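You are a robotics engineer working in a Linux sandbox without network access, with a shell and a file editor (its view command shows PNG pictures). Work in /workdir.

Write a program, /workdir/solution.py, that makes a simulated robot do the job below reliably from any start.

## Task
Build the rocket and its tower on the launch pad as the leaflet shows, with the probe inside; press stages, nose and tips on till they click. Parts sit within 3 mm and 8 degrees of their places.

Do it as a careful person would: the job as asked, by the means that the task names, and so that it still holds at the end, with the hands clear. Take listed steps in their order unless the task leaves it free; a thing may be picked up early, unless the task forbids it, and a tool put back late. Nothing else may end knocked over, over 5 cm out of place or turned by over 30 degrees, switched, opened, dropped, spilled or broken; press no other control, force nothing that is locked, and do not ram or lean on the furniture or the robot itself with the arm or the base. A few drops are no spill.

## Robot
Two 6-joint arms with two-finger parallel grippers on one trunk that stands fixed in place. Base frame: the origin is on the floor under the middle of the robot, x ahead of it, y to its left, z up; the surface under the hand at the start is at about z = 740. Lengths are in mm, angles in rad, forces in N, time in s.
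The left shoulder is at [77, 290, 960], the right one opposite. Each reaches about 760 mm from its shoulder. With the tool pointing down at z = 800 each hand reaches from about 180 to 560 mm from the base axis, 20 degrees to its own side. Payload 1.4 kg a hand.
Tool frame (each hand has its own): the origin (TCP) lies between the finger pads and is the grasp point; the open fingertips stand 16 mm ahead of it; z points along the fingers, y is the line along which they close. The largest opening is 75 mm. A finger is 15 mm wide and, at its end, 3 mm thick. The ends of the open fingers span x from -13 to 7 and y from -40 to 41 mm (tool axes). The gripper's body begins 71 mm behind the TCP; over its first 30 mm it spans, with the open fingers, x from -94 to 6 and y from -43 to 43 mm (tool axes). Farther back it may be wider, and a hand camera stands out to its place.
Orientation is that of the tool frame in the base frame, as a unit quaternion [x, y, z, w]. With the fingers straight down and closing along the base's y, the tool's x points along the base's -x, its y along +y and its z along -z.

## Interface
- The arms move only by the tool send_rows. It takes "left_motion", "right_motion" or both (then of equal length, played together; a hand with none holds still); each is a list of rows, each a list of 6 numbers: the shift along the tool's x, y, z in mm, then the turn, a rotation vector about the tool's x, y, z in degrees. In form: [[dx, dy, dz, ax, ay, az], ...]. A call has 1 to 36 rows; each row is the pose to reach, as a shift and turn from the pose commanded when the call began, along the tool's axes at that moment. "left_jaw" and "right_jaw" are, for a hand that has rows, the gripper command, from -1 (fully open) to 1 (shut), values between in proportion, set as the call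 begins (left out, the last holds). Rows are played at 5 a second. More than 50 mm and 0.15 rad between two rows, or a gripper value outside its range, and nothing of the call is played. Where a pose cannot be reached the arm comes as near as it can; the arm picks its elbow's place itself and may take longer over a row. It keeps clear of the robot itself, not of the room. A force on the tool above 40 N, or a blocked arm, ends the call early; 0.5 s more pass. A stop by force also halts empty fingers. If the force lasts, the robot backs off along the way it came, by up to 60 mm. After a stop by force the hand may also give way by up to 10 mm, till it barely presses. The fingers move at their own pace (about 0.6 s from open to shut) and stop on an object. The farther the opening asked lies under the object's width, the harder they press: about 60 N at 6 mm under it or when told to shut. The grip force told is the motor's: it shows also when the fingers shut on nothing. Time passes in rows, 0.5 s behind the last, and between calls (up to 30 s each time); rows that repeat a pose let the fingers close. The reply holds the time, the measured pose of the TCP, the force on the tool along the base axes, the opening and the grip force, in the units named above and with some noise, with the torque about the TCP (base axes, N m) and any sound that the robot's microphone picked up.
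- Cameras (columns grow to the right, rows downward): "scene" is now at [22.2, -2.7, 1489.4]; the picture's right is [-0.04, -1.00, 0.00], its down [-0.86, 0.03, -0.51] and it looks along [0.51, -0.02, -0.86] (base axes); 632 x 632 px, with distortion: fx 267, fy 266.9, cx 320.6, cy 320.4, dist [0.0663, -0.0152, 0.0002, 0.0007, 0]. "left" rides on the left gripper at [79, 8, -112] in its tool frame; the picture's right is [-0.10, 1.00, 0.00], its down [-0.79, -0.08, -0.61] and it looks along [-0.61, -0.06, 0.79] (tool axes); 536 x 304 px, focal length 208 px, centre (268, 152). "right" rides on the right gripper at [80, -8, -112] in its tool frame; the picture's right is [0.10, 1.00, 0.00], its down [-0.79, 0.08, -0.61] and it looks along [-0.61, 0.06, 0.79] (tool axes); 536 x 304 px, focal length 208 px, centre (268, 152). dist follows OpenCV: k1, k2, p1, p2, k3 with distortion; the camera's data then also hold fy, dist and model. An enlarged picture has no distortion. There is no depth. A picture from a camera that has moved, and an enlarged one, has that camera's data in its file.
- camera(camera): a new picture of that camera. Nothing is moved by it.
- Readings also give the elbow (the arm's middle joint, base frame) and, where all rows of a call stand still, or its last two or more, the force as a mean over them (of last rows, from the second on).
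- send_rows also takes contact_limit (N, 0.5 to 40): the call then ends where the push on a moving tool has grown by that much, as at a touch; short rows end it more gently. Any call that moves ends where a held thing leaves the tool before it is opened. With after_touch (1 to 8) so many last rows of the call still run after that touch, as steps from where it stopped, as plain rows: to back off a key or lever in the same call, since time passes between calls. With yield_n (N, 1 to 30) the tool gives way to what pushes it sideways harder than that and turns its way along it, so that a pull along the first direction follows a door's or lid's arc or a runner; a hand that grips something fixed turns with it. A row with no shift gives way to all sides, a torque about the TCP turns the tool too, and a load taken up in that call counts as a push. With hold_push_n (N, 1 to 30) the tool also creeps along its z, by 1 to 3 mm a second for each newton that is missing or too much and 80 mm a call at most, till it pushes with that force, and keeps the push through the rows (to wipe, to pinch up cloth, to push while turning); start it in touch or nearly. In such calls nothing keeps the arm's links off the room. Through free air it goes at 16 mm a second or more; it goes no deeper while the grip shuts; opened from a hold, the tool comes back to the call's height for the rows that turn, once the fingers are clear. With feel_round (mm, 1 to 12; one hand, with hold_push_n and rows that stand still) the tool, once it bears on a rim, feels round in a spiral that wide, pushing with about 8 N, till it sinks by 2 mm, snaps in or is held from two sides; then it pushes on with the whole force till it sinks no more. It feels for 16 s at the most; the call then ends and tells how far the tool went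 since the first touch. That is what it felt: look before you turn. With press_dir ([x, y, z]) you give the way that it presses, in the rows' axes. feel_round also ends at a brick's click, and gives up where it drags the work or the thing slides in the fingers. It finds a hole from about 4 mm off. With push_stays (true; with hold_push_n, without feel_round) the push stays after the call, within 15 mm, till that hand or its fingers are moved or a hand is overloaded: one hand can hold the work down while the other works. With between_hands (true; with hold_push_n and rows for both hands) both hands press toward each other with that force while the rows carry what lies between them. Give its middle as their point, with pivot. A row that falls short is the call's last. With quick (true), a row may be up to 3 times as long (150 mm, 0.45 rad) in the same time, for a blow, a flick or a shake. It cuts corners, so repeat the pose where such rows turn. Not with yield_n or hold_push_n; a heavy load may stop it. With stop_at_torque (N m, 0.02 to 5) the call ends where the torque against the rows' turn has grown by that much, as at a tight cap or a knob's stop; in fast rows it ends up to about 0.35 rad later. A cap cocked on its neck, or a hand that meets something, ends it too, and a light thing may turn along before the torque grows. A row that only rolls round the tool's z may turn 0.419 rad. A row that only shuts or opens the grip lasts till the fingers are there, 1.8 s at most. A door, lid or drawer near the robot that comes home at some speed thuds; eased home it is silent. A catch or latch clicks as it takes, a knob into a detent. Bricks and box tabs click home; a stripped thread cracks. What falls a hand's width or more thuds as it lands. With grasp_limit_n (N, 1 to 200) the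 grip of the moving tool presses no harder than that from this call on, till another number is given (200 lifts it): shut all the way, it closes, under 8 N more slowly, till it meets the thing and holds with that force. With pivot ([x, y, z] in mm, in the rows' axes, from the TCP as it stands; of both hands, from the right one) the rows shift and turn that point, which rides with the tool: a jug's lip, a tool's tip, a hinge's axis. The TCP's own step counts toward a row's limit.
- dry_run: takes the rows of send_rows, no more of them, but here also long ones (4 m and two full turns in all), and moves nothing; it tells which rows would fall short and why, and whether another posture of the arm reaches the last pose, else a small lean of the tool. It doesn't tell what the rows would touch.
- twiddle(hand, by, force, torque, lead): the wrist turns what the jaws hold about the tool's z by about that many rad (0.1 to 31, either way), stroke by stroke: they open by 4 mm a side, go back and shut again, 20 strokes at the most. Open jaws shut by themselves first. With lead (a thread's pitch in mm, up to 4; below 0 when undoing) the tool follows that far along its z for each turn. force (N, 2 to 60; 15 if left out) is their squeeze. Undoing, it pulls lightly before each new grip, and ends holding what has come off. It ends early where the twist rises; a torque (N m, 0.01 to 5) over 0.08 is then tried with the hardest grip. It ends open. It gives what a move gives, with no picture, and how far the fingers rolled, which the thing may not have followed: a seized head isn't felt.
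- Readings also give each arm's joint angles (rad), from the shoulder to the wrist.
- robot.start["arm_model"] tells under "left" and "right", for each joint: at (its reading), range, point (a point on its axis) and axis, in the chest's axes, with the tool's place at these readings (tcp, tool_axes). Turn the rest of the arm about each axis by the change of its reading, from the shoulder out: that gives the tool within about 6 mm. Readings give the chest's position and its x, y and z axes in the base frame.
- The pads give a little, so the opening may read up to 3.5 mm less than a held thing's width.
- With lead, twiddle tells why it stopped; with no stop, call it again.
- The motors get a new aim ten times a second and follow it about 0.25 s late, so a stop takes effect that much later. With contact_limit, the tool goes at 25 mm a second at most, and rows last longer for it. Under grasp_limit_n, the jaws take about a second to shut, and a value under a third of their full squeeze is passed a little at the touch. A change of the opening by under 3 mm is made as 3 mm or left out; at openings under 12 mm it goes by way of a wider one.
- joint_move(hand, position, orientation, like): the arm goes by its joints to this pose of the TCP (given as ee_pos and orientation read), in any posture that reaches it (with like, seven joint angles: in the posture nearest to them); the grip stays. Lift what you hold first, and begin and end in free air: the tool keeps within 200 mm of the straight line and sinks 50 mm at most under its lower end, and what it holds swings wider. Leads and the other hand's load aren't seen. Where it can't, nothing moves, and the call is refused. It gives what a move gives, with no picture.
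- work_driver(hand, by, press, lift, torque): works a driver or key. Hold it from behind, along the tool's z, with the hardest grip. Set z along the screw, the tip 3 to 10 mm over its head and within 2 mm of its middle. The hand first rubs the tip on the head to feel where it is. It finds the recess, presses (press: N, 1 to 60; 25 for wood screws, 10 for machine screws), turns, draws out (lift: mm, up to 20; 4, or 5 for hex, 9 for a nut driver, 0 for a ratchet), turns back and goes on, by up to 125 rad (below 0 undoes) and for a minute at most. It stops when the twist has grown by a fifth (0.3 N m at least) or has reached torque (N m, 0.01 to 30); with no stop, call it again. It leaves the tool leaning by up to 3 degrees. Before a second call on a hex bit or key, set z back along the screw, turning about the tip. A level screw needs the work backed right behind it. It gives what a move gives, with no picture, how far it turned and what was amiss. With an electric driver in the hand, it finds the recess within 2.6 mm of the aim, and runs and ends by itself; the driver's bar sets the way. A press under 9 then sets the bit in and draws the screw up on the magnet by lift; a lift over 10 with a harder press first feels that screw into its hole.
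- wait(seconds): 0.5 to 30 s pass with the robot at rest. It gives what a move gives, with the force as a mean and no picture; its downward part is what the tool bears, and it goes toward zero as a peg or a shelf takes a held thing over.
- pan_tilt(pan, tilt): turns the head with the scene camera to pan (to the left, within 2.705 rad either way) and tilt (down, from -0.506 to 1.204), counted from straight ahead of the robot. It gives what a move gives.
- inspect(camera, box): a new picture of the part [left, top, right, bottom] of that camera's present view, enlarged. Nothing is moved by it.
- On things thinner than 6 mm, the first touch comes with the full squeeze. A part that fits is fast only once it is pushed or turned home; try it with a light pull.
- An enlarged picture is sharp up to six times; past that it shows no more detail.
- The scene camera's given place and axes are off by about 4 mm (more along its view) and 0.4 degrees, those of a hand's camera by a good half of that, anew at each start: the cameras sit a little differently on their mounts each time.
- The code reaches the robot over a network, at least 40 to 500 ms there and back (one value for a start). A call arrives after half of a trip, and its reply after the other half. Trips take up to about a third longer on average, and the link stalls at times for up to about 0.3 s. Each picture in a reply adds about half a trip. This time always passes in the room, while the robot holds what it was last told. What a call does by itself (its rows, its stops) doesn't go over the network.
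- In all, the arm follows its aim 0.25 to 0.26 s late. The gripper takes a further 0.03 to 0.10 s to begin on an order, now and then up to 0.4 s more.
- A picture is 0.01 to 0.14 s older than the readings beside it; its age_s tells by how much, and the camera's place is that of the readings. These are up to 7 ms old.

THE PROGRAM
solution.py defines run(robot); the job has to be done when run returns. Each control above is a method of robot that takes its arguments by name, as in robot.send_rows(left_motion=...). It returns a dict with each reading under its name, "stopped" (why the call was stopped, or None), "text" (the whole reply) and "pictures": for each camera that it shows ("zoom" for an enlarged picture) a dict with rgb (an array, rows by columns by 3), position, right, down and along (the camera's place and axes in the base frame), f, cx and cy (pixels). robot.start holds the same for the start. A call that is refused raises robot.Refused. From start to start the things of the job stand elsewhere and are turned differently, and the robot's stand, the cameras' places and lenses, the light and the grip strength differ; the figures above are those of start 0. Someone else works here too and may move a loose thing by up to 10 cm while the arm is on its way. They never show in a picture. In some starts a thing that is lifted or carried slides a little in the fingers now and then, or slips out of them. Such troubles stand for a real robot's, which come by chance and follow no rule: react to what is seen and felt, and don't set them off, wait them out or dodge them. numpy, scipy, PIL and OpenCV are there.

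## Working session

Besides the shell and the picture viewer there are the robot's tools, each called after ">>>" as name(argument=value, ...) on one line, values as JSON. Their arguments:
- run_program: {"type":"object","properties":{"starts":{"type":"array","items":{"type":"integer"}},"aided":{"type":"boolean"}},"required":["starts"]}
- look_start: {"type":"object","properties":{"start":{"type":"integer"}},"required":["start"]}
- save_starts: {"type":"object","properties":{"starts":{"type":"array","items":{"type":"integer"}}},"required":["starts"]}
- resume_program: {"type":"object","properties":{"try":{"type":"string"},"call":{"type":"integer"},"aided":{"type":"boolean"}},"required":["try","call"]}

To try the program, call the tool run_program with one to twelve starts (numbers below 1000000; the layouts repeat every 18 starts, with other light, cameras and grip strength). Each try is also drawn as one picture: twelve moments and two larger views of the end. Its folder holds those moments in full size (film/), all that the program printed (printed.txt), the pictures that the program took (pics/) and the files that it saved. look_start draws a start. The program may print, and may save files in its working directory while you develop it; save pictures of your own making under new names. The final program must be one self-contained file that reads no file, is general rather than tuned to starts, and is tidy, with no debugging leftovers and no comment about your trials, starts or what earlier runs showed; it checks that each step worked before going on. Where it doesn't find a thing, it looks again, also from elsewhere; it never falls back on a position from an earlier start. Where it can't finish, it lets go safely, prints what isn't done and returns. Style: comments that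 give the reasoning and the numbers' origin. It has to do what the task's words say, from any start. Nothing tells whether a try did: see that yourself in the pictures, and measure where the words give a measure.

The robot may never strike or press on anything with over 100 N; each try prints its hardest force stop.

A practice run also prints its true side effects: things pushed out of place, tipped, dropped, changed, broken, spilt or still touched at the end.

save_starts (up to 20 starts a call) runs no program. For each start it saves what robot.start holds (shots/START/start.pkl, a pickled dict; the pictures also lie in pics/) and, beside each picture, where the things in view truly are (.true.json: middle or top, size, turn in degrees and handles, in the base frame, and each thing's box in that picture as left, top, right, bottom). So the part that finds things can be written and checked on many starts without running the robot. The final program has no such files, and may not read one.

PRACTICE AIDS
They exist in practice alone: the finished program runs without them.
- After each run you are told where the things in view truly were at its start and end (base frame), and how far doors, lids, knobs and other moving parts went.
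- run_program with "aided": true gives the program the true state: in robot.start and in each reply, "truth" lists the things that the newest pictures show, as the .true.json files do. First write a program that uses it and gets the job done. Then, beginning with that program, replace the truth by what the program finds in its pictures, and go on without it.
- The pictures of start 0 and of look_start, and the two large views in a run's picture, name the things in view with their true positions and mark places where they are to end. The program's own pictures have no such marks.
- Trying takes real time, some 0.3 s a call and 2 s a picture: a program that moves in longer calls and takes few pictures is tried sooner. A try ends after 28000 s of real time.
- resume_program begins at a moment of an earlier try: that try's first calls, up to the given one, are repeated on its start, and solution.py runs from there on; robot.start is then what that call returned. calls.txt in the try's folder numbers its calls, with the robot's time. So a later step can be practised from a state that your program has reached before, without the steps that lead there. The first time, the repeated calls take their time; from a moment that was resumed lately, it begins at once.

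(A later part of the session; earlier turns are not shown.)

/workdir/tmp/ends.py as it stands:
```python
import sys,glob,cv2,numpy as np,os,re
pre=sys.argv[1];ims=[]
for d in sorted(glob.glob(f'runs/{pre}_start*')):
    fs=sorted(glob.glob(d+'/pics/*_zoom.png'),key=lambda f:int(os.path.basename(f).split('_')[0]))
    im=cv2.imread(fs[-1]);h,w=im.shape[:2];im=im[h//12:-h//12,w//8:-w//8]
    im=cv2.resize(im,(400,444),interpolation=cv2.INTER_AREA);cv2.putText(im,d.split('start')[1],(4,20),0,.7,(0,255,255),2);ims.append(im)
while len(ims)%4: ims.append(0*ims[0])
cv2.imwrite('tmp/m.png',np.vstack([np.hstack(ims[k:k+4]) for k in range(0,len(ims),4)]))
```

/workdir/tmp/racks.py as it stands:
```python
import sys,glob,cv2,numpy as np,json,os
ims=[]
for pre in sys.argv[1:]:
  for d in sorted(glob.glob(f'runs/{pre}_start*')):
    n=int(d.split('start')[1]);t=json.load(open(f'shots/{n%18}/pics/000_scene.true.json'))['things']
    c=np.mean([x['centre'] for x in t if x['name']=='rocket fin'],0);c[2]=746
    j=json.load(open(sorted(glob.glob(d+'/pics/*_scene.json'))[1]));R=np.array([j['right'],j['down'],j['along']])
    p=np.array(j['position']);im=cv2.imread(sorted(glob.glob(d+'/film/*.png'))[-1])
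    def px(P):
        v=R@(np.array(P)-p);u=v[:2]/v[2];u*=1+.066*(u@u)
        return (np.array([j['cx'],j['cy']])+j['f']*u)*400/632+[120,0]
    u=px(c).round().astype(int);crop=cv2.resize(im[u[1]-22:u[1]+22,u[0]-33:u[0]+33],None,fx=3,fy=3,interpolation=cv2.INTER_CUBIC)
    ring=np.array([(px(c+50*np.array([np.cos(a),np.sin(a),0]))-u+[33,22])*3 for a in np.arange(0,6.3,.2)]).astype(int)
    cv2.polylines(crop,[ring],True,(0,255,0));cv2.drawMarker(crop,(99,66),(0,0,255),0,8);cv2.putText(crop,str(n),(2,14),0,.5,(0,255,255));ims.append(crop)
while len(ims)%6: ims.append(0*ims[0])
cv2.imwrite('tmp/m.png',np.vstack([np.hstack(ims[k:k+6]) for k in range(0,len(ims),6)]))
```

>>> run_program(starts=[136,137,138,139,140,141,142,143,144,145,146,147])

```text
start 136: the program ran to its end; ended at 1467 s after 804 calls; force stops 0; side effects: none; picture: runs/062_start136/film.png
truly, at the start (base frame, mm): rocket tail middle [424.0, 344.0, 774.0], turned 56.0 degrees; rocket fin middle [360.0, 144.0, 766.0], turned -23.0 degrees; rocket fin middle [346.0, 111.0, 766.0], turned -23.0 degrees; rocket fin middle [332.0, 78.0, 766.0], turned -23.0 degrees; rocket fin middle [317.0, 45.0, 766.0], turned -23.0 degrees; space probe middle [624.0, 170.0, 755.0], turned 123.0 degrees; side booster middle [496.0, -276.0, 777.0], turned -25.0 degrees; side booster middle [506.0, -76.0, 777.0], turned -118.0 degrees; side booster middle [577.0, -124.0, 777.0], turned 39.0 degrees; side booster middle [333.0, -120.0, 777.0], turned -86.0 degrees; launch tower middle [456.0, 200.0, 817.0], turned -109.0 degrees; tower arm middle [523.0, -187.0, 746.0], turned 175.0 degrees; lower tank middle [391.0, 257.0, 767.0], turned 150.0 degrees; tapered collar middle [377.0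, 441.0, 755.0], turned -3.0 degrees; upper tank middle [576.0, 283.0, 759.0], turned -108.0 degrees; nose cone middle [530.0, 407.0, 758.0], turned -121.0 degrees
truly, at the end (base frame, mm): rocket tail middle [510.0, 31.0, 787.0], turned -1.0 degrees; rocket fin middle [474.0, 31.0, 791.0], turned 179.0 degrees; rocket fin middle [547.0, 31.0, 791.0], turned -1.0 degrees; rocket fin middle [511.0, 67.0, 791.0], turned 89.0 degrees; rocket fin middle [510.0, -5.0, 791.0], turned -91.0 degrees; side booster middle [477.0, -2.0, 790.0], turned 16.0 degrees; side booster middle [477.0, 64.0, 790.0], turned -108.0 degrees; side booster middle [544.0, 64.0, 790.0], turned 58.0 degrees; side booster middle [543.0, -3.0, 790.0], turned -66.0 degrees; launch tower middle [510.0, 121.0, 830.0], turned -90.0 degrees; tower arm middle [510.0, 94.0, 898.0], turned -90.0 degrees; lower tank middle [510.0, 31.0, 840.0], turned -159.0 degrees; tapered collar middle [510.0, 31.0, 874.0], turned 44.0 degrees; upper tank middle [510.0, 31.0, 899.0], turned -98.0 degrees; nose cone middle [510.0, 31.0, 939.0], turned -140.0 degrees; booster tip middle [477.0, 64.0, 833.0], turned -178.0 degrees
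The rocket and its tower are built.

start 137: the program ran to its end; ended at 1497 s after 833 calls; force stops 0; side effects: none; picture: runs/062_start137/film.png
truly, at the start (base frame, mm): rocket tail middle [341.0, 137.0, 774.0], turned -121.0 degrees; rocket fin middle [361.0, -20.0, 766.0], turned 14.0 degrees; rocket fin middle [370.0, -55.0, 766.0], turned 14.0 degrees; rocket fin middle [379.0, -90.0, 766.0], turned 14.0 degrees; rocket fin middle [388.0, -125.0, 766.0], turned 14.0 degrees; space probe middle [626.0, 148.0, 755.0], turned 153.0 degrees; side booster middle [471.0, -394.0, 777.0], turned -119.0 degrees; side booster middle [359.0, -316.0, 777.0], turned -101.0 degrees; side booster middle [679.0, 21.0, 777.0], turned 73.0 degrees; side booster middle [550.0, -323.0, 777.0], turned 125.0 degrees; launch tower middle [656.0, 204.0, 817.0], turned -111.0 degrees; tower arm middle [632.0, -181.0, 746.0], turned -66.0 degrees; lower tank middle [521.0, 370.0, 767.0], turned 17.0 degrees; tapered collar middle [464.0, 137.0, 755.0], turned -81.0 degrees; upper tank middle [462.0, 282.0, 759.0], turned -66.0 degrees; nose cone middle [651.0, 301.0, 758.0], turned -35.0 degrees
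truly, at the end (base frame, mm): rocket tail middle [560.0, -19.0, 787.0], turned 180.0 degrees; rocket fin middle [561.0, 17.0, 791.0], turned 90.0 degrees; rocket fin middle [524.0, -19.0, 791.0], turned 180.0 degrees; rocket fin middle [560.0, -55.0, 791.0], turned -90.0 degrees; side booster middle [594.0, -52.0, 790.0], turned -142.0 degrees; side booster middle [527.0, 14.0, 790.0], turned -44.0 degrees; side booster middle [527.0, -52.0, 790.0], turned 63.0 degrees; side booster middle [594.0, 14.0, 790.0], turned -175.0 degrees; launch tower middle [561.0, 70.0, 830.0], turned -90.0 degrees; tower arm middle [560.0, 42.0, 898.0], turned -90.0 degrees; lower tank middle [560.0, -19.0, 840.0], turned -22.0 degrees; tapered collar middle [560.0, -19.0, 874.0], turned -108.0 degrees; upper tank middle [560.0, -19.0, 899.0], turned -44.0 degrees; nose cone middle [560.0, -19.0, 939.0], turned 86.0 degrees; booster tip middle [594.0, 14.0, 833.0], turned 146.0 degrees; booster tip middle [527.0, -52.0, 833.0], turned -158.0 degrees
The rocket and its tower are built.

start 138: the program ran to its end; ended at 1677 s after 747 calls; force stops 0; side effects: none; picture: runs/062_start138/film.png
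truly, at the start (base frame, mm): rocket tail middle [637.0, 117.0, 774.0], turned 80.0 degrees; rocket fin middle [348.0, 7.0, 766.0], turned 6.0 degrees; rocket fin middle [352.0, -29.0, 766.0], turned 6.0 degrees; rocket fin middle [355.0, -65.0, 766.0], turned 6.0 degrees; rocket fin middle [359.0, -100.0, 766.0], turned 6.0 degrees; space probe middle [409.0, 367.0, 755.0], turned 20.0 degrees; side booster middle [346.0, -160.0, 777.0], turned 129.0 degrees; side booster middle [503.0, -166.0, 777.0], turned -40.0 degrees; side booster middle [531.0, -348.0, 777.0], turned -43.0 degrees; side booster middle [589.0, -137.0, 777.0], turned 147.0 degrees; launch tower middle [524.0, 153.0, 817.0], turned -126.0 degrees; tower arm middle [521.0, -466.0, 746.0], turned -176.0 degrees; lower tank middle [354.0, 122.0, 767.0], turned 65.0 degrees; tapered collar middle [402.0, 232.0, 755.0], turned 18.0 degrees; upper tank middle [339.0, 370.0, 759.0], turned -114.0 degrees; nose cone middle [560.0, 381.0, 758.0], turned -117.0 degrees
truly, at the end (base frame, mm): rocket tail middle [510.0, -19.0, 787.0], turned 90.0 degrees; rocket fin middle [511.0, 17.0, 791.0], turned 90.0 degrees; rocket fin middle [546.0, -19.0, 791.0], turned 0.0 degrees; rocket fin middle [474.0, -19.0, 791.0], turned 180.0 degrees; rocket fin middle [510.0, -55.0, 791.0], turned -90.0 degrees; side booster middle [544.0, -52.0, 790.0], turned 150.0 degrees; side booster middle [477.0, 14.0, 790.0], turned -82.0 degrees; side booster middle [544.0, 15.0, 790.0], turned 5.0 degrees; side booster middle [477.0, -52.0, 790.0], turned 164.0 degrees; launch tower middle [511.0, 71.0, 830.0], turned -90.0 degrees; tower arm middle [510.0, 43.0, 898.0], turned -90.0 degrees; lower tank middle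 [510.0, -19.0, 840.0], turned 11.0 degrees; tapered collar middle [510.0, -19.0, 874.0], turned -69.0 degrees; upper tank middle [510.0, -19.0, 899.0], turned -104.0 degrees; nose cone middle [510.0, -19.0, 939.0], turned -163.0 degrees; booster tip middle [477.0, -52.0, 833.0], turned -133.0 degrees
Setback: the tower arm is not where it was
The rocket and its tower are built.

start 139: the program ran to its end; ended at 1885 s after 979 calls; force stops 1, the hardest at 40 N; side effects: none; picture: runs/062_start139/film.png
truly, at the start (base frame, mm): rocket tail middle [570.0, 344.0, 774.0], turned -101.0 degrees; rocket fin middle [436.0, 158.0, 766.0], turned -1.0 degrees; rocket fin middle [435.0, 122.0, 766.0], turned -1.0 degrees; rocket fin middle [434.0, 86.0, 766.0], turned -1.0 degrees; rocket fin middle [433.0, 50.0, 766.0], turned -1.0 degrees; space probe middle [383.0, 263.0, 755.0], turned -5.0 degrees; side booster middle [506.0, 210.0, 777.0], turned -43.0 degrees; side booster middle [402.0, -1.0, 777.0], turned -103.0 degrees; side booster middle [579.0, -208.0, 777.0], turned 98.0 degrees; side booster middle [690.0, -45.0, 777.0], turned -73.0 degrees; launch tower middle [687.0, 201.0, 817.0], turned -68.0 degrees; tower arm middle [612.0, -86.0, 746.0], turned 174.0 degrees; lower tank middle [415.0, 468.0, 767.0], turned 87.0 degrees; tapered collar middle [332.0, 366.0, 755.0], turned -138.0 degrees; upper tank middle [489.0, 288.0, 759.0], turned -42.0 degrees; nose cone middle [690.0, 341.0, 758.0], turned 83.0 degrees
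truly, at the end (base frame, mm): rocket tail middle [561.0, 31.0, 787.0], turned 0.0 degrees; rocket fin middle [561.0, -5.0, 791.0], turned -90.0 degrees; rocket fin middle [560.0, 67.0, 791.0], turned 90.0 degrees; rocket fin middle [524.0, 31.0, 791.0], turned -180.0 degrees; side booster middle [594.0, -2.0, 790.0], turned -81.0 degrees; side booster middle [594.0, 64.0, 790.0], turned 110.0 degrees; side booster middle [527.0, 64.0, 790.0], turned 85.0 degrees; side booster middle [527.0, -2.0, 790.0], turned -83.0 degrees; launch tower middle [561.0, 121.0, 830.0], turned -90.0 degrees; tower arm middle [560.0, 94.0, 898.0], turned -90.0 degrees; lower tank middle [561.0, 31.0, 840.0], turned 41.0 degrees; tapered collar middle [561.0, 31.0, 874.0], turned 114.0 degrees; upper tank middle [561.0, 31.0, 899.0], turned -60.0 degrees; nose cone middle [561.0, 31.0, 939.0], turned -51.0 degrees; booster tip middle [527.0, -2.0, 833.0], turned -46.0 degrees; booster tip middle [594.0, -2.0, 833.0], turned 107.0 degrees
Setback: the tail has slipped out
Setback: the tail is not in the hand
Setback: the booster has slipped out
Setback: the booster is not in the hand
The rocket and its tower are built.

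start 140: the program ran to its end; ended at 1334 s after 735 calls; force stops 0; side effects: none; picture: runs/062_start140/film.png
truly, at the start (base frame, mm): rocket tail middle [386.0, 240.0, 774.0], turned 155.0 degrees; rocket fin middle [347.0, 121.0, 766.0], turned -5.0 degrees; rocket fin middle [344.0, 85.0, 766.0], turned -5.0 degrees; rocket fin middle [341.0, 49.0, 766.0], turned -5.0 degrees; rocket fin middle [338.0, 13.0, 766.0], turned -5.0 degrees; space probe middle [303.0, 319.0, 755.0], turned -147.0 degrees; side booster middle [362.0, -260.0, 777.0], turned -122.0 degrees; side booster middle [658.0, -42.0, 777.0], turned -34.0 degrees; side booster middle [653.0, -248.0, 777.0], turned 180.0 degrees; side booster middle [350.0, -63.0, 777.0], turned 170.0 degrees; launch tower middle [463.0, 241.0, 817.0], turned -78.0 degrees; tower arm middle [643.0, -120.0, 746.0], turned 8.0 degrees; lower tank middle [338.0, 476.0, 767.0], turned -2.0 degrees; tapered collar middle [575.0, 326.0, 755.0], turned 167.0 degrees; upper tank middle [676.0, 74.0, 759.0], turned -180.0 degrees; nose cone middle [430.0, 470.0, 758.0], turned 42.0 degrees
truly, at the end (base frame, mm): rocket tail middle [510.0, 31.0, 787.0], turned 89.0 degrees; rocket fin middle [511.0, 67.0, 791.0], turned 89.0 degrees; rocket fin middle [546.0, 31.0, 791.0], turned -1.0 degrees; rocket fin middle [509.0, -6.0, 791.0], turned -91.0 degrees; rocket fin middle [474.0, 31.0, 791.0], turned 179.0 degrees; side booster middle [544.0, -2.0, 790.0], turned -101.0 degrees; side booster middle [477.0, -2.0, 790.0], turned -15.0 degrees; side booster middle [477.0, 64.0, 790.0], turned 157.0 degrees; side booster middle [544.0, 64.0, 790.0], turned -108.0 degrees; launch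 tower middle [510.0, 121.0, 830.0], turned -90.0 degrees; tower arm middle [510.0, 93.0, 898.0], turned -90.0 degrees; lower tank middle [510.0, 31.0, 840.0], turned 41.0 degrees; tapered collar middle [510.0, 31.0, 874.0], turned 173.0 degrees; upper tank middle [510.0, 31.0, 899.0], turned -134.0 degrees; nose cone middle [510.0, 31.0, 939.0], turned -157.0 degrees; booster tip middle [477.0, -2.0, 833.0], turned 91.0 degrees
The rocket and its tower are built.

start 141: the program ran to its end; ended at 1965 s after 1095 calls; force stops 0; side effects: none; picture: runs/062_start141/film.png
truly, at the start (base frame, mm): rocket tail middle [390.0, 144.0, 774.0], turned -4.0 degrees; rocket fin middle [441.0, -7.0, 766.0], turned -2.0 degrees; rocket fin middle [440.0, -43.0, 766.0], turned -2.0 degrees; rocket fin middle [439.0, -79.0, 766.0], turned -2.0 degrees; rocket fin middle [438.0, -115.0, 766.0], turned -2.0 degrees; space probe middle [416.0, 59.0, 755.0], turned 138.0 degrees; side booster middle [621.0, -239.0, 777.0], turned -101.0 degrees; side booster middle [333.0, -45.0, 777.0], turned 148.0 degrees; side booster middle [583.0, -133.0, 777.0], turned -39.0 degrees; side booster middle [555.0, -246.0, 777.0], turned -108.0 degrees; launch tower middle [522.0, 131.0, 817.0], turned -105.0 degrees; tower arm middle [383.0, -267.0, 746.0], turned -89.0 degrees; lower tank middle [486.0, 377.0, 767.0], turned 113.0 degrees; tapered collar middle [651.0, 310.0, 755.0], turned 143.0 degrees; upper tank middle [720.0, 228.0, 759.0], turned 65.0 degrees; nose cone middle [421.0, 239.0, 758.0], turned -170.0 degrees
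truly, at the end (base frame, mm): rocket tail middle [561.0, -19.0, 787.0], turned 0.0 degrees; rocket fin middle [561.0, 17.0, 791.0], turned 90.0 degrees; rocket fin middle [525.0, -19.0, 791.0], turned 180.0 degrees; rocket fin middle [561.0, -55.0, 791.0], turned -90.0 degrees; side booster middle [528.0, -52.0, 790.0], turned -68.0 degrees; side booster middle [594.0, -52.0, 790.0], turned 169.0 degrees; side booster middle [594.0, 14.0, 790.0], turned -17.0 degrees; side booster middle [528.0, 15.0, 790.0], turned -129.0 degrees; launch tower middle [561.0, 71.0, 830.0], turned -90.0 degrees; tower arm middle [561.0, 43.0, 898.0], turned -90.0 degrees; lower tank middle [561.0, -19.0, 840.0], turned 90.0 degrees; tapered collar middle [561.0, -19.0, 874.0], turned 139.0 degrees; upper tank middle [561.0, -19.0, 899.0], turned 83.0 degrees; nose cone middle [561.0, -19.0, 939.0], turned 177.0 degrees; booster tip middle [528.0, -52.0, 833.0], turned 107.0 degrees; booster tip middle [594.0, 14.0, 833.0], turned 52.0 degrees
Setback: the tail is not where it was
Setback: the fin has slipped out
Setback: the fin is not in the hand
Setback: no way is found to fit the fin
Setback: the fin has been laid down unseen
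Setback: the fin does not go in
Setback: the fin has slid in the fingers
The rocket and its tower are built.

start 142: the program ran to its end; ended at 1385 s after 823 calls; force stops 0; side effects: none; picture: runs/062_start142/film.png
truly, at the start (base frame, mm): rocket tail middle [423.0, 320.0, 774.0], turned 115.0 degrees; rocket fin middle [322.0, 28.0, 766.0], turned -14.0 degrees; rocket fin middle [313.0, -7.0, 766.0], turned -14.0 degrees; rocket fin middle [304.0, -42.0, 766.0], turned -14.0 degrees; rocket fin middle [296.0, -77.0, 766.0], turned -14.0 degrees; space probe middle [306.0, 111.0, 755.0], turned 129.0 degrees; side booster middle [570.0, -371.0, 777.0], turned 16.0 degrees; side booster middle [287.0, -263.0, 777.0], turned 7.0 degrees; side booster middle [613.0, -298.0, 777.0], turned -109.0 degrees; side booster middle [356.0, -304.0, 777.0], turned 163.0 degrees; launch tower middle [521.0, 151.0, 817.0], turned -72.0 degrees; tower arm middle [465.0, -301.0, 746.0], turned 63.0 degrees; lower tank middle [576.0, 260.0, 767.0], turned 26.0 degrees; tapered collar middle [606.0, 63.0, 755.0], turned 109.0 degrees; upper tank middle [433.0, 112.0, 759.0], turned -3.0 degrees; nose cone middle [395.0, 237.0, 758.0], turned 82.0 degrees
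truly, at the end (base frame, mm): rocket tail middle [460.0, -69.0, 787.0], turned 0.0 degrees; rocket fin middle [497.0, -70.0, 791.0], turned 0.0 degrees; rocket fin middle [460.0, -33.0, 791.0], turned 90.0 degrees; rocket fin middle [461.0, -105.0, 791.0], turned -90.0 degrees; rocket fin middle [424.0, -69.0, 791.0], turned 180.0 degrees; side booster middle [493.0, -36.0, 790.0], turned 65.0 degrees; side booster middle [427.0, -102.0, 790.0], turned -35.0 degrees; side booster middle [427.0, -35.0, 790.0], turned -141.0 degrees; side booster middle [494.0, -102.0, 790.0], turned -168.0 degrees; launch tower middle [460.0, 21.0, 830.0], turned 180.0 degrees; tower arm middle [459.0, -6.0, 898.0], turned -90.0 degrees; lower tank middle [460.0, -69.0, 840.0], turned -57.0 degrees; tapered collar middle [460.0, -69.0, 874.0], turned 41.0 degrees; upper tank middle [460.0, -69.0, 899.0], turned -51.0 degrees; nose cone middle [460.0, -69.0, 939.0], turned 60.0 degrees; booster tip middle [427.0, -35.0, 833.0], turned -98.0 degrees
Setback: the tip is not where it was
Setback: the nose has slid in the fingers
The rocket and its tower are built.

start 143: the program ran to its end; ended at 1209 s after 598 calls; force stops 0; side effects: none; picture: runs/062_start143/film.png
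truly, at the start (base frame, mm): rocket tail middle [491.0, 234.0, 774.0], turned -70.0 degrees; rocket fin middle [417.0, 113.0, 766.0], turned 2.0 degrees; rocket fin middle [419.0, 77.0, 766.0], turned 2.0 degrees; rocket fin middle [420.0, 41.0, 766.0], turned 2.0 degrees; rocket fin middle [421.0, 5.0, 766.0], turned 2.0 degrees; space probe middle [609.0, 323.0, 755.0], turned -19.0 degrees; side booster middle [361.0, 233.0, 777.0], turned -9.0 degrees; side booster middle [646.0, -273.0, 777.0], turned -26.0 degrees; side booster middle [379.0, -79.0, 777.0], turned -31.0 degrees; side booster middle [732.0, -44.0, 777.0], turned 90.0 degrees; launch tower middle [580.0, 207.0, 817.0], turned -114.0 degrees; tower arm middle [551.0, -124.0, 746.0], turned 155.0 degrees; lower tank middle [482.0, 458.0, 767.0], turned 15.0 degrees; tapered collar middle [351.0, 435.0, 755.0], turned -102.0 degrees; upper tank middle [399.0, 323.0, 759.0], turned -117.0 degrees; nose cone middle [687.0, 202.0, 758.0], turned 16.0 degrees
truly, at the end (base frame, mm): rocket tail middle [560.0, 31.0, 787.0], turned -90.0 degrees; rocket fin middle [559.0, 67.0, 791.0], turned 90.0 degrees; rocket fin middle [523.0, 31.0, 791.0], turned -180.0 degrees; rocket fin middle [559.0, -5.0, 791.0], turned -90.0 degrees; space probe middle [609.0, 323.0, 755.0], turned -19.0 degrees; side booster middle [527.0, 64.0, 790.0], turned -118.0 degrees; side booster middle [594.0, 64.0, 790.0], turned 5.0 degrees; side booster middle [593.0, -2.0, 790.0], turned -20.0 degrees; side booster middle [527.0, -2.0, 790.0], turned 101.0 degrees; launch tower middle [580.0, 207.0, 817.0], turned -114.0 degrees; tower arm middle [551.0, -124.0, 746.0], turned 155.0 degrees; lower tank middle [482.0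, 458.0, 767.0], turned 15.0 degrees; tapered collar middle [351.0, 435.0, 755.0], turned -102.0 degrees; upper tank middle [399.0, 323.0, 759.0], turned -117.0 degrees; nose cone middle [348.0, -181.0, 758.0], turned -94.0 degrees; booster tip middle [593.0, -2.0, 833.0], turned -49.0 degrees
Setback: the nose is not between the fingers
Setback: the nose is not where it was
Setback: the nose is not between the fingers
Setback: the tip has slipped out
Setback: the tip is not in the hand
Setback: no way is found to fit the tip
Setback: no hand gets at the tip
Setback: no way is found to fit the tip
Setback: no hand gets at the tip
Setback: no way is found to fit the tip
Setback: no hand gets at the tip
Setback: no way is found to fit the tip
Not done: tip, lower tank, collar, upper tank, probe, nose, tower, tower arm

start 144: the program ran to its end; ended at 1676 s after 855 calls; force stops 0; side effects: none; picture: runs/062_start144/film.png
truly, at the start (base frame, mm): rocket tail middle [321.0, 264.0, 774.0], turned -50.0 degrees; rocket fin middle [381.0, 17.0, 766.0], turned -15.0 degrees; rocket fin middle [372.0, -18.0, 766.0], turned -15.0 degrees; rocket fin middle [363.0, -53.0, 766.0], turned -15.0 degrees; rocket fin middle [354.0, -88.0, 766.0], turned -15.0 degrees; space probe middle [571.0, 192.0, 755.0], turned 36.0 degrees; side booster middle [638.0, -51.0, 777.0], turned 109.0 degrees; side booster middle [394.0, -323.0, 777.0], turned -126.0 degrees; side booster middle [360.0, -242.0, 777.0], turned 161.0 degrees; side booster middle [346.0, -148.0, 777.0], turned -145.0 degrees; launch tower middle [558.0, 149.0, 817.0], turned -85.0 degrees; tower arm middle [683.0, 4.0, 746.0], turned 11.0 degrees; lower tank middle [483.0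, 416.0, 767.0], turned 57.0 degrees; tapered collar middle [440.0, 100.0, 755.0], turned -103.0 degrees; upper tank middle [342.0, 87.0, 759.0], turned -152.0 degrees; nose cone middle [682.0, 130.0, 758.0], turned -60.0 degrees
truly, at the end (base frame, mm): rocket tail middle [510.0, -69.0, 787.0], turned 0.0 degrees; rocket fin middle [510.0, -33.0, 791.0], turned 90.0 degrees; rocket fin middle [546.0, -70.0, 791.0], turned 0.0 degrees; rocket fin middle [510.0, -106.0, 791.0], turned -90.0 degrees; rocket fin middle [474.0, -69.0, 791.0], turned 180.0 degrees; side booster middle [544.0, -36.0, 790.0], turned 129.0 degrees; side booster middle [544.0, -102.0, 790.0], turned 130.0 degrees; side booster middle [477.0, -102.0, 790.0], turned 110.0 degrees; side booster middle [477.0, -35.0, 790.0], turned -126.0 degrees; launch tower middle [510.0, 21.0, 830.0], turned -90.0 degrees; tower arm middle [510.0, -6.0, 898.0], turned -90.0 degrees; lower tank middle [510.0, -69.0, 840.0], turned 38.0 degrees; tapered collar middle [510.0, -69.0, 874.0], turned -90.0 degrees; upper tank middle [510.0, -69.0, 899.0], turned -179.0 degrees; nose cone middle [510.0, -69.0, 939.0], turned -180.0 degrees; booster tip middle [477.0, -35.0, 833.0], turned 147.0 degrees
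Setback: the tip is not where it was
Setback: the left arm did not get where it was sent
Setback: the nose is not between the fingers
Setback: the nose has been pushed aside
Setback: no way is found to fit the nose
Setback: the nose has been pushed aside
The rocket and its tower are built.

start 145: the program ran to its end; ended at 1795 s after 981 calls; force stops 0; side effects: none; picture: runs/062_start145/film.png
truly, at the start (base frame, mm): rocket tail middle [572.0, 213.0, 774.0], turned 104.0 degrees; rocket fin middle [257.0, -30.0, 766.0], turned 3.0 degrees; rocket fin middle [259.0, -66.0, 766.0], turned 3.0 degrees; rocket fin middle [261.0, -102.0, 766.0], turned 3.0 degrees; rocket fin middle [262.0, -138.0, 766.0], turned 3.0 degrees; space probe middle [321.0, 286.0, 755.0], turned 7.0 degrees; side booster middle [591.0, 21.0, 777.0], turned 64.0 degrees; side booster middle [365.0, -322.0, 777.0], turned -29.0 degrees; side booster middle [465.0, -183.0, 777.0], turned 54.0 degrees; side booster middle [349.0, -235.0, 777.0], turned 104.0 degrees; launch tower middle [389.0, 141.0, 817.0], turned -123.0 degrees; tower arm middle [500.0, -271.0, 746.0], turned -80.0 degrees; lower tank middle [323.0, 206.0, 767.0], turned -141.0 degrees; tapered collar middle [483.0, 237.0, 755.0], turned 127.0 degrees; upper tank middle [367.0, 403.0, 759.0], turned -17.0 degrees; nose cone middle [579.0, -71.0, 758.0], turned -125.0 degrees
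truly, at the end (base frame, mm): rocket tail middle [460.0, -69.0, 787.0], turned 0.0 degrees; rocket fin middle [424.0, -69.0, 791.0], turned 180.0 degrees; rocket fin middle [461.0, -105.0, 791.0], turned -90.0 degrees; rocket fin middle [497.0, -70.0, 791.0], turned 0.0 degrees; rocket fin middle [460.0, -33.0, 791.0], turned 90.0 degrees; side booster middle [427.0, -36.0, 790.0], turned 55.0 degrees; side booster middle [494.0, -102.0, 790.0], turned 58.0 degrees; side booster middle [494.0, -36.0, 790.0], turned 72.0 degrees; side booster middle [427.0, -102.0, 790.0], turned 71.0 degrees; launch tower middle [460.0, 21.0, 830.0], turned 180.0 degrees; tower arm middle [460.0, -7.0, 898.0], turned -90.0 degrees; lower tank middle [460.0, -69.0, 840.0], turned 161.0 degrees; tapered collar middle [460.0, -69.0, 874.0], turned 88.0 degrees; upper tank middle [460.0, -69.0, 899.0], turned -29.0 degrees; nose cone middle [460.0, -69.0, 939.0], turned 19.0 degrees; booster tip middle [494.0, -36.0, 833.0], turned -115.0 degrees
Setback: the tail has slipped out
Setback: the tail is not in the hand
Setback: the tail is not where it was
Setback: the booster has slipped out
Setback: the booster is not in the hand
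Setback: the nose has slipped out
Setback: the nose is not in the hand
The rocket and its tower are built.

start 146: the program ran to its end; ended at 1672 s after 815 calls; force stops 0; side effects: none; picture: runs/062_start146/film.png
truly, at the start (base frame, mm): rocket tail middle [414.0, 274.0, 774.0], turned -117.0 degrees; rocket fin middle [388.0, 50.0, 766.0], turned 5.0 degrees; rocket fin middle [391.0, 14.0, 766.0], turned 5.0 degrees; rocket fin middle [395.0, -22.0, 766.0], turned 5.0 degrees; rocket fin middle [398.0, -58.0, 766.0], turned 5.0 degrees; side booster middle [442.0, 187.0, 777.0], turned -172.0 degrees; side booster middle [478.0, -358.0, 777.0], turned -128.0 degrees; side booster middle [629.0, -155.0, 777.0], turned 139.0 degrees; side booster middle [439.0, -185.0, 777.0], turned 38.0 degrees; launch tower middle [604.0, 164.0, 817.0], turned -110.0 degrees; tower arm middle [514.0, -181.0, 746.0], turned -143.0 degrees; lower tank middle [579.0, 248.0, 767.0], turned 119.0 degrees; tapered collar middle [372.0, 355.0, 755.0], turned 100.0 degrees; upper tank middle [373.0, 174.0, 759.0], turned 162.0 degrees; nose cone middle [629.0, 362.0, 758.0], turned -114.0 degrees; booster tip middle [388.0, -177.0, 754.0], turned 104.0 degrees
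truly, at the end (base frame, mm): rocket tail middle [560.0, -19.0, 787.0], turned -90.0 degrees; rocket fin middle [524.0, -18.0, 791.0], turned 180.0 degrees; rocket fin middle [560.0, 17.0, 791.0], turned 90.0 degrees; rocket fin middle [560.0, -55.0, 791.0], turned -90.0 degrees; side booster middle [527.0, 14.0, 790.0], turned 169.0 degrees; side booster middle [594.0, 14.0, 790.0], turned -78.0 degrees; side booster middle [527.0, -52.0, 790.0], turned 159.0 degrees; side booster middle [594.0, -52.0, 790.0], turned 48.0 degrees; launch tower middle [560.0, 71.0, 830.0], turned -91.0 degrees; tower arm middle [560.0, 44.0, 898.0], turned -91.0 degrees; lower tank middle [560.0, -19.0, 840.0], turned 152.0 degrees; tapered collar middle [560.0, -19.0, 874.0], turned 113.0 degrees; upper tank middle [560.0, -19.0, 899.0], turned 105.0 degrees; nose cone middle [560.0, -19.0, 939.0], turned -171.0 degrees; booster tip middle [594.0, 14.0, 833.0], turned 112.0 degrees; booster tip middle [594.0, -52.0, 833.0], turned -104.0 degrees
Setback: the lower tank is not where it was
The rocket and its tower are built.

start 147: the program ran to its end; ended at 1412 s after 743 calls; force stops 0; side effects: none; picture: runs/062_start147/film.png
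truly, at the start (base frame, mm): rocket tail middle [393.0, 367.0, 774.0], turned 170.0 degrees; rocket fin middle [359.0, -21.0, 766.0], turned 9.0 degrees; rocket fin middle [365.0, -56.0, 766.0], turned 9.0 degrees; rocket fin middle [370.0, -92.0, 766.0], turned 9.0 degrees; rocket fin middle [376.0, -128.0, 766.0], turned 9.0 degrees; space probe middle [414.0, 128.0, 755.0], turned 142.0 degrees; side booster middle [428.0, -266.0, 777.0], turned 51.0 degrees; side booster middle [621.0, -9.0, 777.0], turned -119.0 degrees; side booster middle [357.0, -266.0, 777.0], turned 15.0 degrees; side booster middle [394.0, -332.0, 777.0], turned 106.0 degrees; launch tower middle [607.0, 119.0, 817.0], turned -114.0 degrees; tower arm middle [543.0, -222.0, 746.0], turned -34.0 degrees; lower tank middle [576.0, 392.0, 767.0], turned -126.0 degrees; tapered collar middle [320.0, 121.0, 755.0], turned -90.0 degrees; upper tank middle [628.0, 179.0, 759.0], turned 27.0 degrees; nose cone middle [507.0, 156.0, 758.0], turned -142.0 degrees
truly, at the end (base frame, mm): rocket tail middle [510.0, -69.0, 787.0], turned 179.0 degrees; rocket fin middle [510.0, -33.0, 791.0], turned 89.0 degrees; rocket fin middle [474.0, -69.0, 791.0], turned 179.0 degrees; rocket fin middle [510.0, -106.0, 791.0], turned -91.0 degrees; side booster middle [544.0, -36.0, 790.0], turned 153.0 degrees; side booster middle [477.0, -102.0, 790.0], turned -68.0 degrees; side booster middle [477.0, -36.0, 790.0], turned 52.0 degrees; side booster middle [544.0, -102.0, 790.0], turned 3.0 degrees; launch tower middle [510.0, 21.0, 830.0], turned 180.0 degrees; tower arm middle [510.0, -6.0, 898.0], turned -90.0 degrees; lower tank middle [510.0, -69.0, 840.0], turned -134.0 degrees; tapered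 collar middle [510.0, -69.0, 874.0], turned -114.0 degrees; upper tank middle [510.0, -69.0, 899.0], turned 94.0 degrees; nose cone middle [510.0, -69.0, 939.0], turned -144.0 degrees; booster tip middle [477.0, -102.0, 833.0], turned -72.0 degrees; booster tip middle [544.0, -102.0, 833.0], turned -49.0 degrees
The rocket and its tower are built.
```

```bash
cd /workdir && python3 tmp/ends.py 062 && cp tmp/m.png tmp/ends062.png && python3 tmp/racks.py 062 && cp tmp/m.png tmp/racks062.png; cat tmp/hid.py; ls runs/062_start143 runs/062_start143/pics | head -30; ls runs/062_start143/pics | wc -l
```

```text
import sys,glob,cv2,numpy as np,os,json
pads={124:(460,-69),125:(561,31),126:(511,-69),127:(460,-69),128:(560,-19),129:(510,-69),130:(410,-119),131:(560,-119),132:(510,31),133:(410,-69),134:(461,-69),135:(560,31)}
what=sys.argv[1];ims=[]
for n,(x,y) in pads.items():
    d=f'runs/060_start{n}';best=None
    fs=sorted(glob.glob(d+'/pics/*_zoom.json'),key=lambda f:int(os.path.basename(f).split('_')[0]))
    for f in fs:
        j=json.load(open(f));p=np.array(j['position']);R=np.array([j['right'],j['down'],j['along']])
        if p[2]>1300: continue
        v=R@(np.array([x,y,930.] if what=='probe' else [x+38,y,791.])-p)
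        if v[2]<=0 or np.linalg.norm(v)>260: continue
        im=cv2.imread(f[:-4]+'png');h,w=im.shape[:2]
        u=np.array([j['cx'],j['cy']])+j['f']*v[:2]/v[2]
        if np.linalg.norm(u-[w/2,h/2])/j['f']>.14: continue
        hsv=cv2.cvtColor(im[h//4:-h//4,w//3:-w//3],cv2.COLOR_BGR2HSV).astype(int)
        if what=='probe':
            gold=((hsv[...,0]>17)&(hsv[...,0]<30)&(hsv[...,1]>140)&(hsv[...,2]>50)).mean()
            if gold>.04 and j['f']>700: best=f
        else:
            red=(((hsv[...,0]<6)|(hsv[...,0]>172))&(hsv[...,1]>120)).mean()
            k=int(os.path.basename(f).split('_')[0])
            if red>.05 and (best is None or k-last<6): best,last=f,k
    im=cv2.resize(cv2.imread(best[:-4]+'png'),(400,227),interpolation=cv2.INTER_AREA) if best else np.zeros((227,400,3),'u1')
    cv2.putText(im,f'{n} {os.path.basename(best or "-").split("_")[0]}',(4,20),0,.6,(0,255,255),2);ims.append(im)
cv2.imwrite(f'tmp/{what}.png',np.vstack([np.hstack(ims[k:k+4]) for k in range(0,len(ims),4)]))
runs/062_start143:
calls.txt
film
film.png
pics
printed.txt
solution.py

runs/062_start143/pics:
000_left.json
000_left.png
000_right.json
000_right.png
000_scene.json
000_scene.png
005_scene.json
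005_scene.png
006_zoom.json
006_zoom.png
007_zoom.json
007_zoom.png
008_zoom.json
008_zoom.png
009_zoom.json
009_zoom.png
010_zoom.json
010_zoom.png
011_zoom.json
011_zoom.png
012_zoom.json
378
```

View /workdir/runs/062_start143/film.png

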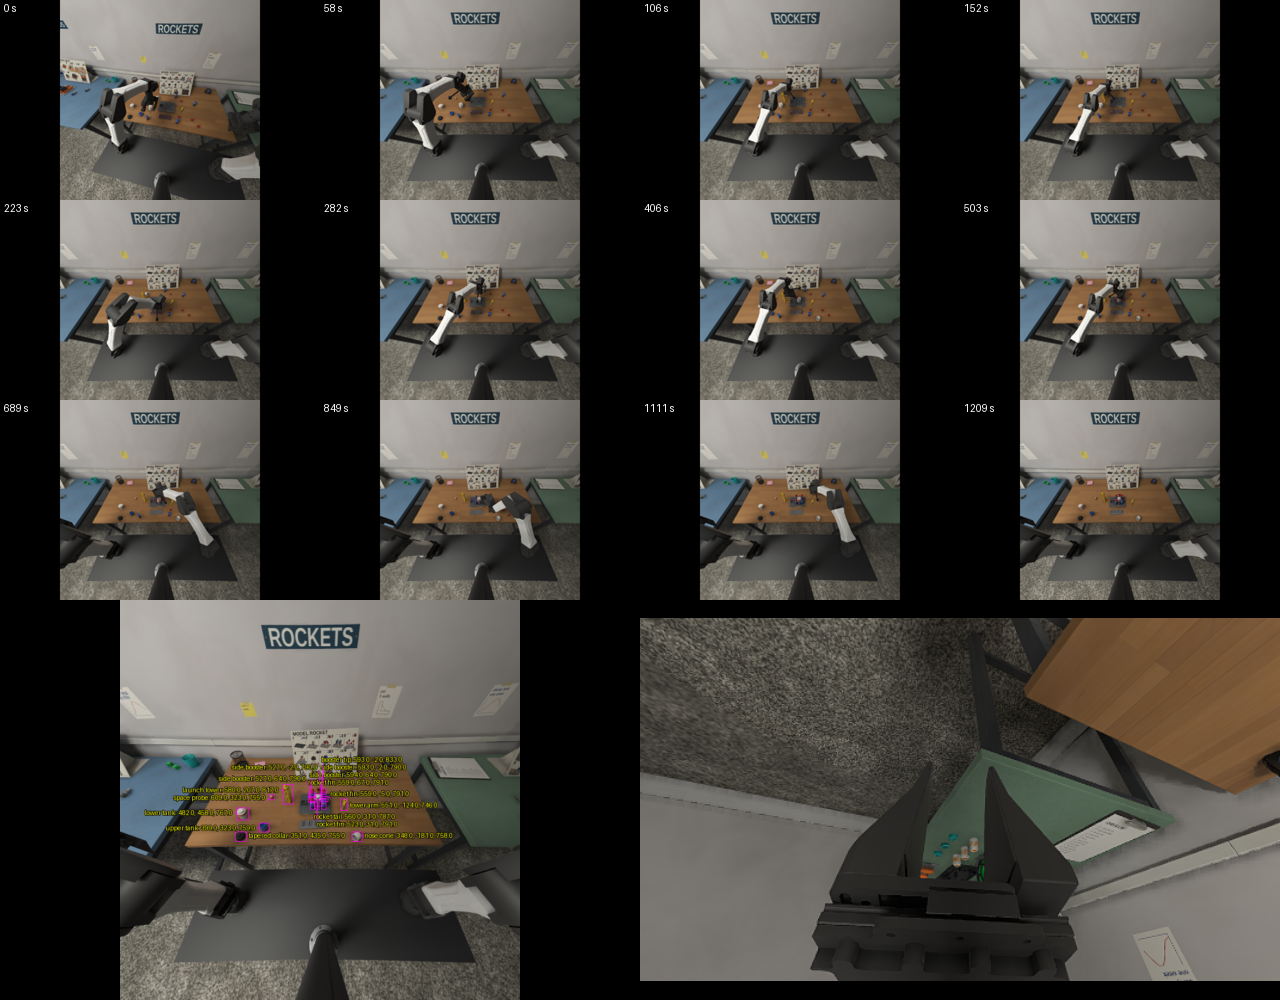

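```bash
cd /workdir && tail -90 runs/062_start143/calls.txt | cut -c1-170; cat tmp/seq.py
```

```text
509 1033.1 s send_rows
510 1035.3 s send_rows
511 1035.6 s inspect
512 1040.4 s send_rows
513 1041.3 s joint_move
514 1041.6 s camera
515 1043.2 s send_rows
516 1045.2 s send_rows
517 1045.4 s inspect
518 1047.0 s send_rows
519 1048.2 s send_rows
520 1049.9 s send_rows
521 1050.2 s inspect
522 1054.9 s send_rows
523 1055.1 s camera
524 1055.9 s inspect
525 1057.8 s send_rows
526 1058.1 s inspect
527 1060.2 s send_rows
528 1061.7 s send_rows
529 1062.0 s inspect
530 1064.2 s send_rows
531 1066.3 s send_rows
532 1067.7 s send_rows
533 1069.4 s send_rows
534 1071.2 s send_rows
535 1074.5 s send_rows
536 1077.4 s send_rows
537 1077.7 s inspect
538 1083.6 s send_rows
539 1088.7 s send_rows
540 1091.7 s send_rows
541 1093.4 s send_rows
542 1094.5 s send_rows
543 1096.7 s send_rows
544 1096.9 s inspect
545 1101.4 s send_rows
546 1102.4 s joint_move
547 1102.6 s camera
548 1104.2 s send_rows
549 1106.1 s send_rows
550 1106.3 s inspect
551 1107.9 s send_rows
552 1109.2 s send_rows
553 1111.0 s send_rows
554 1111.2 s inspect
555 1114.8 s send_rows
556 1115.7 s joint_move
557 1116.9 s send_rows
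558 1117.1 s camera
559 1126.6 s send_rows
560 1128.1 s send_rows
561 1128.3 s inspect
562 1128.7 s inspect
563 1129.0 s inspect
564 1129.4 s inspect
565 1129.8 s inspect
566 1130.1 s inspect
567 1130.5 s inspect
568 1130.8 s inspect
569 1131.1 s inspect
570 1131.5 s inspect
571 1142.9 s send_rows
572 1144.2 s send_rows
573 1147.9 s wait
574 1148.2 s camera
575 1148.8 s inspect
576 1151.8 s send_rows
577 1152.0 s camera
578 1159.6 s send_rows
579 1159.8 s camera
580 1163.3 s send_rows
581 1167.1 s wait
582 1167.3 s camera
583 1167.9 s inspect
584 1170.9 s send_rows
585 1171.1 s camera
586 1176.6 s camera
587 1179.7 s send_rows
588 1183.4 s wait
589 1183.6 s camera
590 1184.2 s inspect
591 1187.1 s send_rows
592 1187.3 s camera
593 1192.0 s camera
594 1195.5 s send_rows
595 1199.2 s wait
596 1199.4 s camera
597 1200.0 s inspect
598 1208.4 s send_rows
import sys,glob,cv2,numpy as np,os
# seq.py cols run:from:count[:stride] ...
cols=int(sys.argv[1]);ims=[]
for a in sys.argv[2:]:
    run,k,n,*st=a.split(':');st=int(st[0]) if st else 1
    fs=sorted(glob.glob(f'runs/{run}/pics/*.png'),key=lambda f:int(os.path.basename(f).split('_')[0]))
    fs=[f for f in fs if int(os.path.basename(f).split('_')[0])>=int(k)][::st][:int(n)]
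    for f in fs:
        im=cv2.resize(cv2.imread(f),(320,182),interpolation=cv2.INTER_AREA)
        cv2.putText(im,run.split('start')[1]+' '+os.path.basename(f)[:-4],(4,16),0,.5,(0,255,255),1);ims.append(im)
while len(ims)%cols: ims.append(0*ims[0])
cv2.imwrite('tmp/m.png',np.vstack([np.hstack(ims[k:k+cols]) for k in range(0,len(ims),cols)]))
```

View /workdir/tmp/ends062.png

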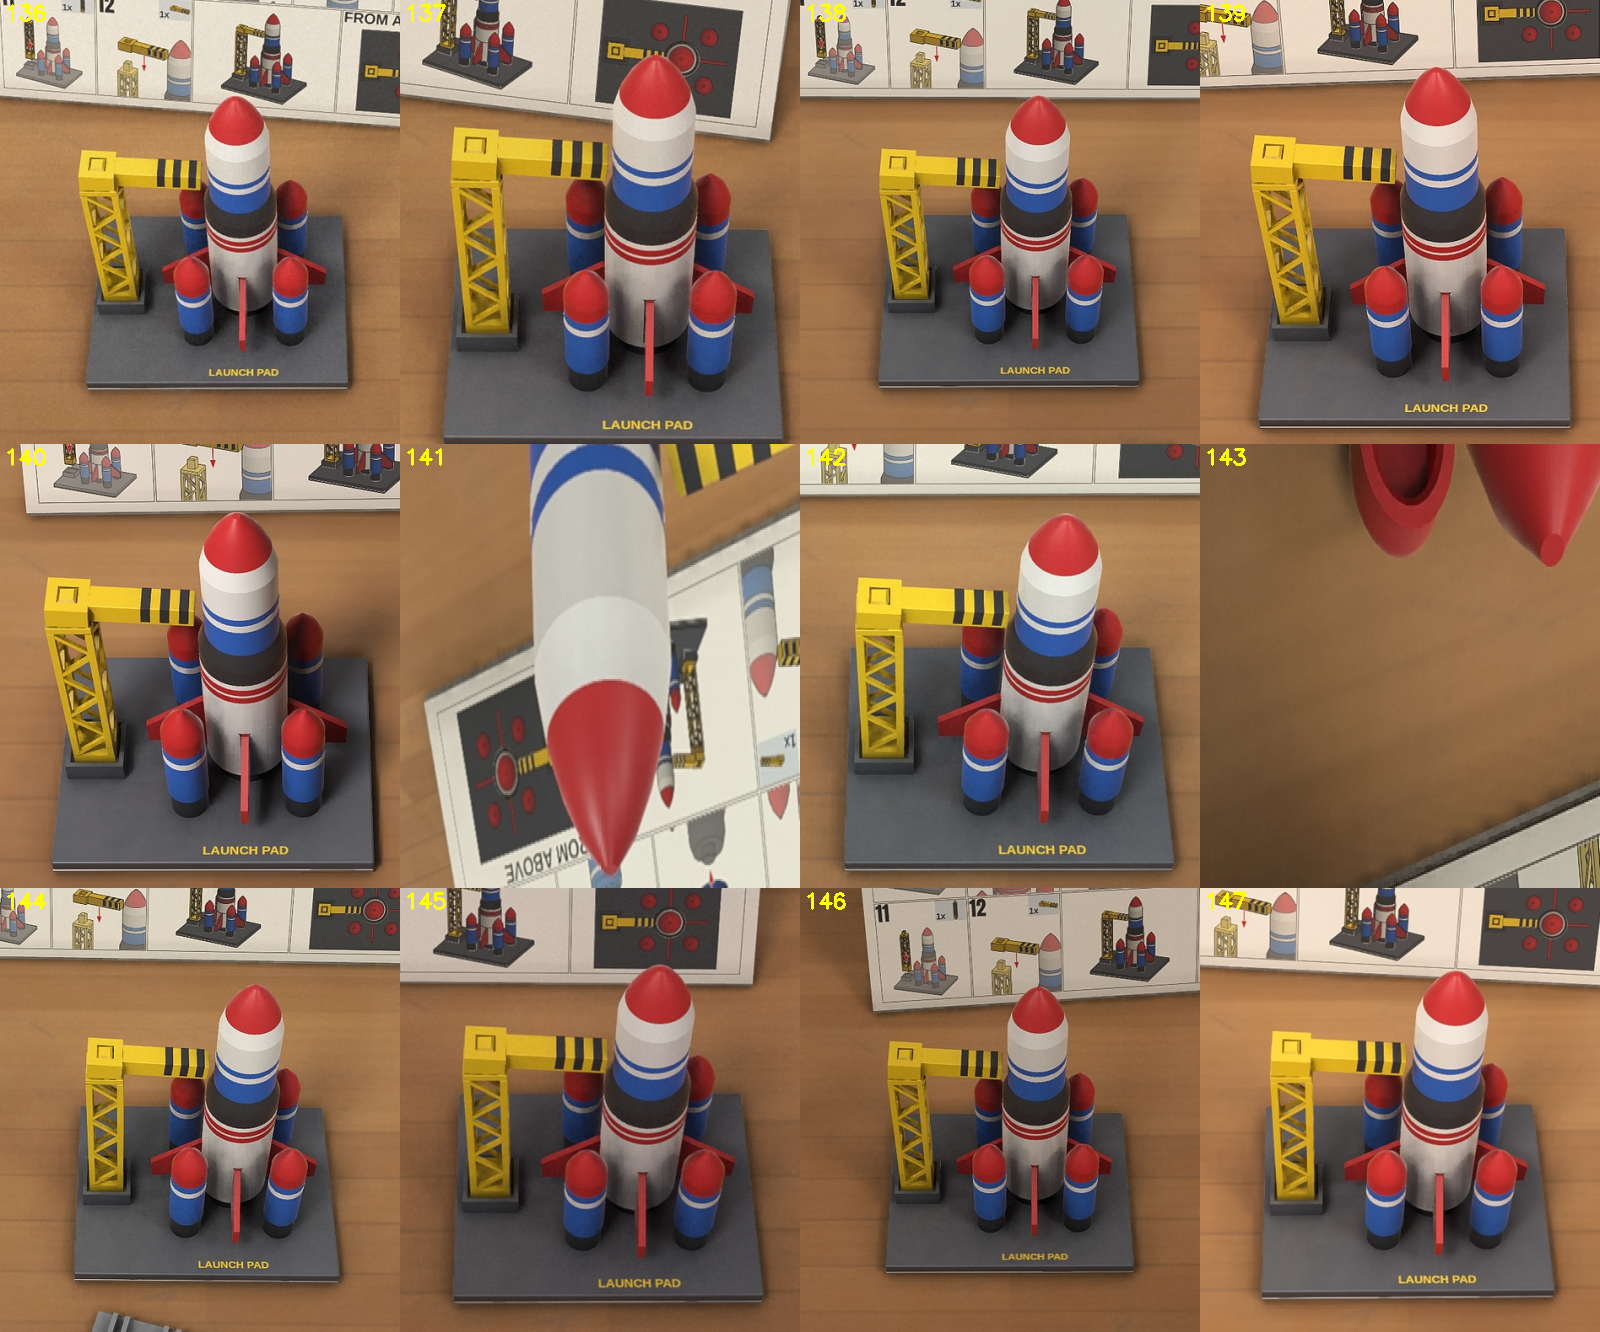

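View /workdir/tmp/racks062.png

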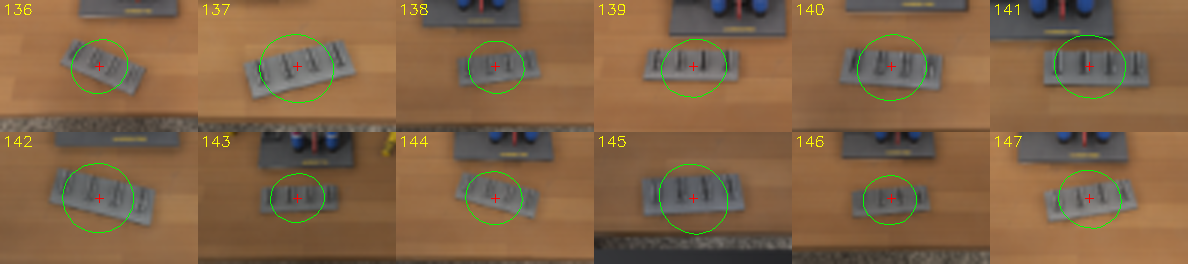

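```bash
cd /workdir && python3 tmp/seq.py 5 062_start143:544:25 && cp tmp/m.png tmp/a.png; python3 tmp/seq.py 5 062_start141:1080:10; cp tmp/m.png tmp/b.png
```

```text
(no output)
```

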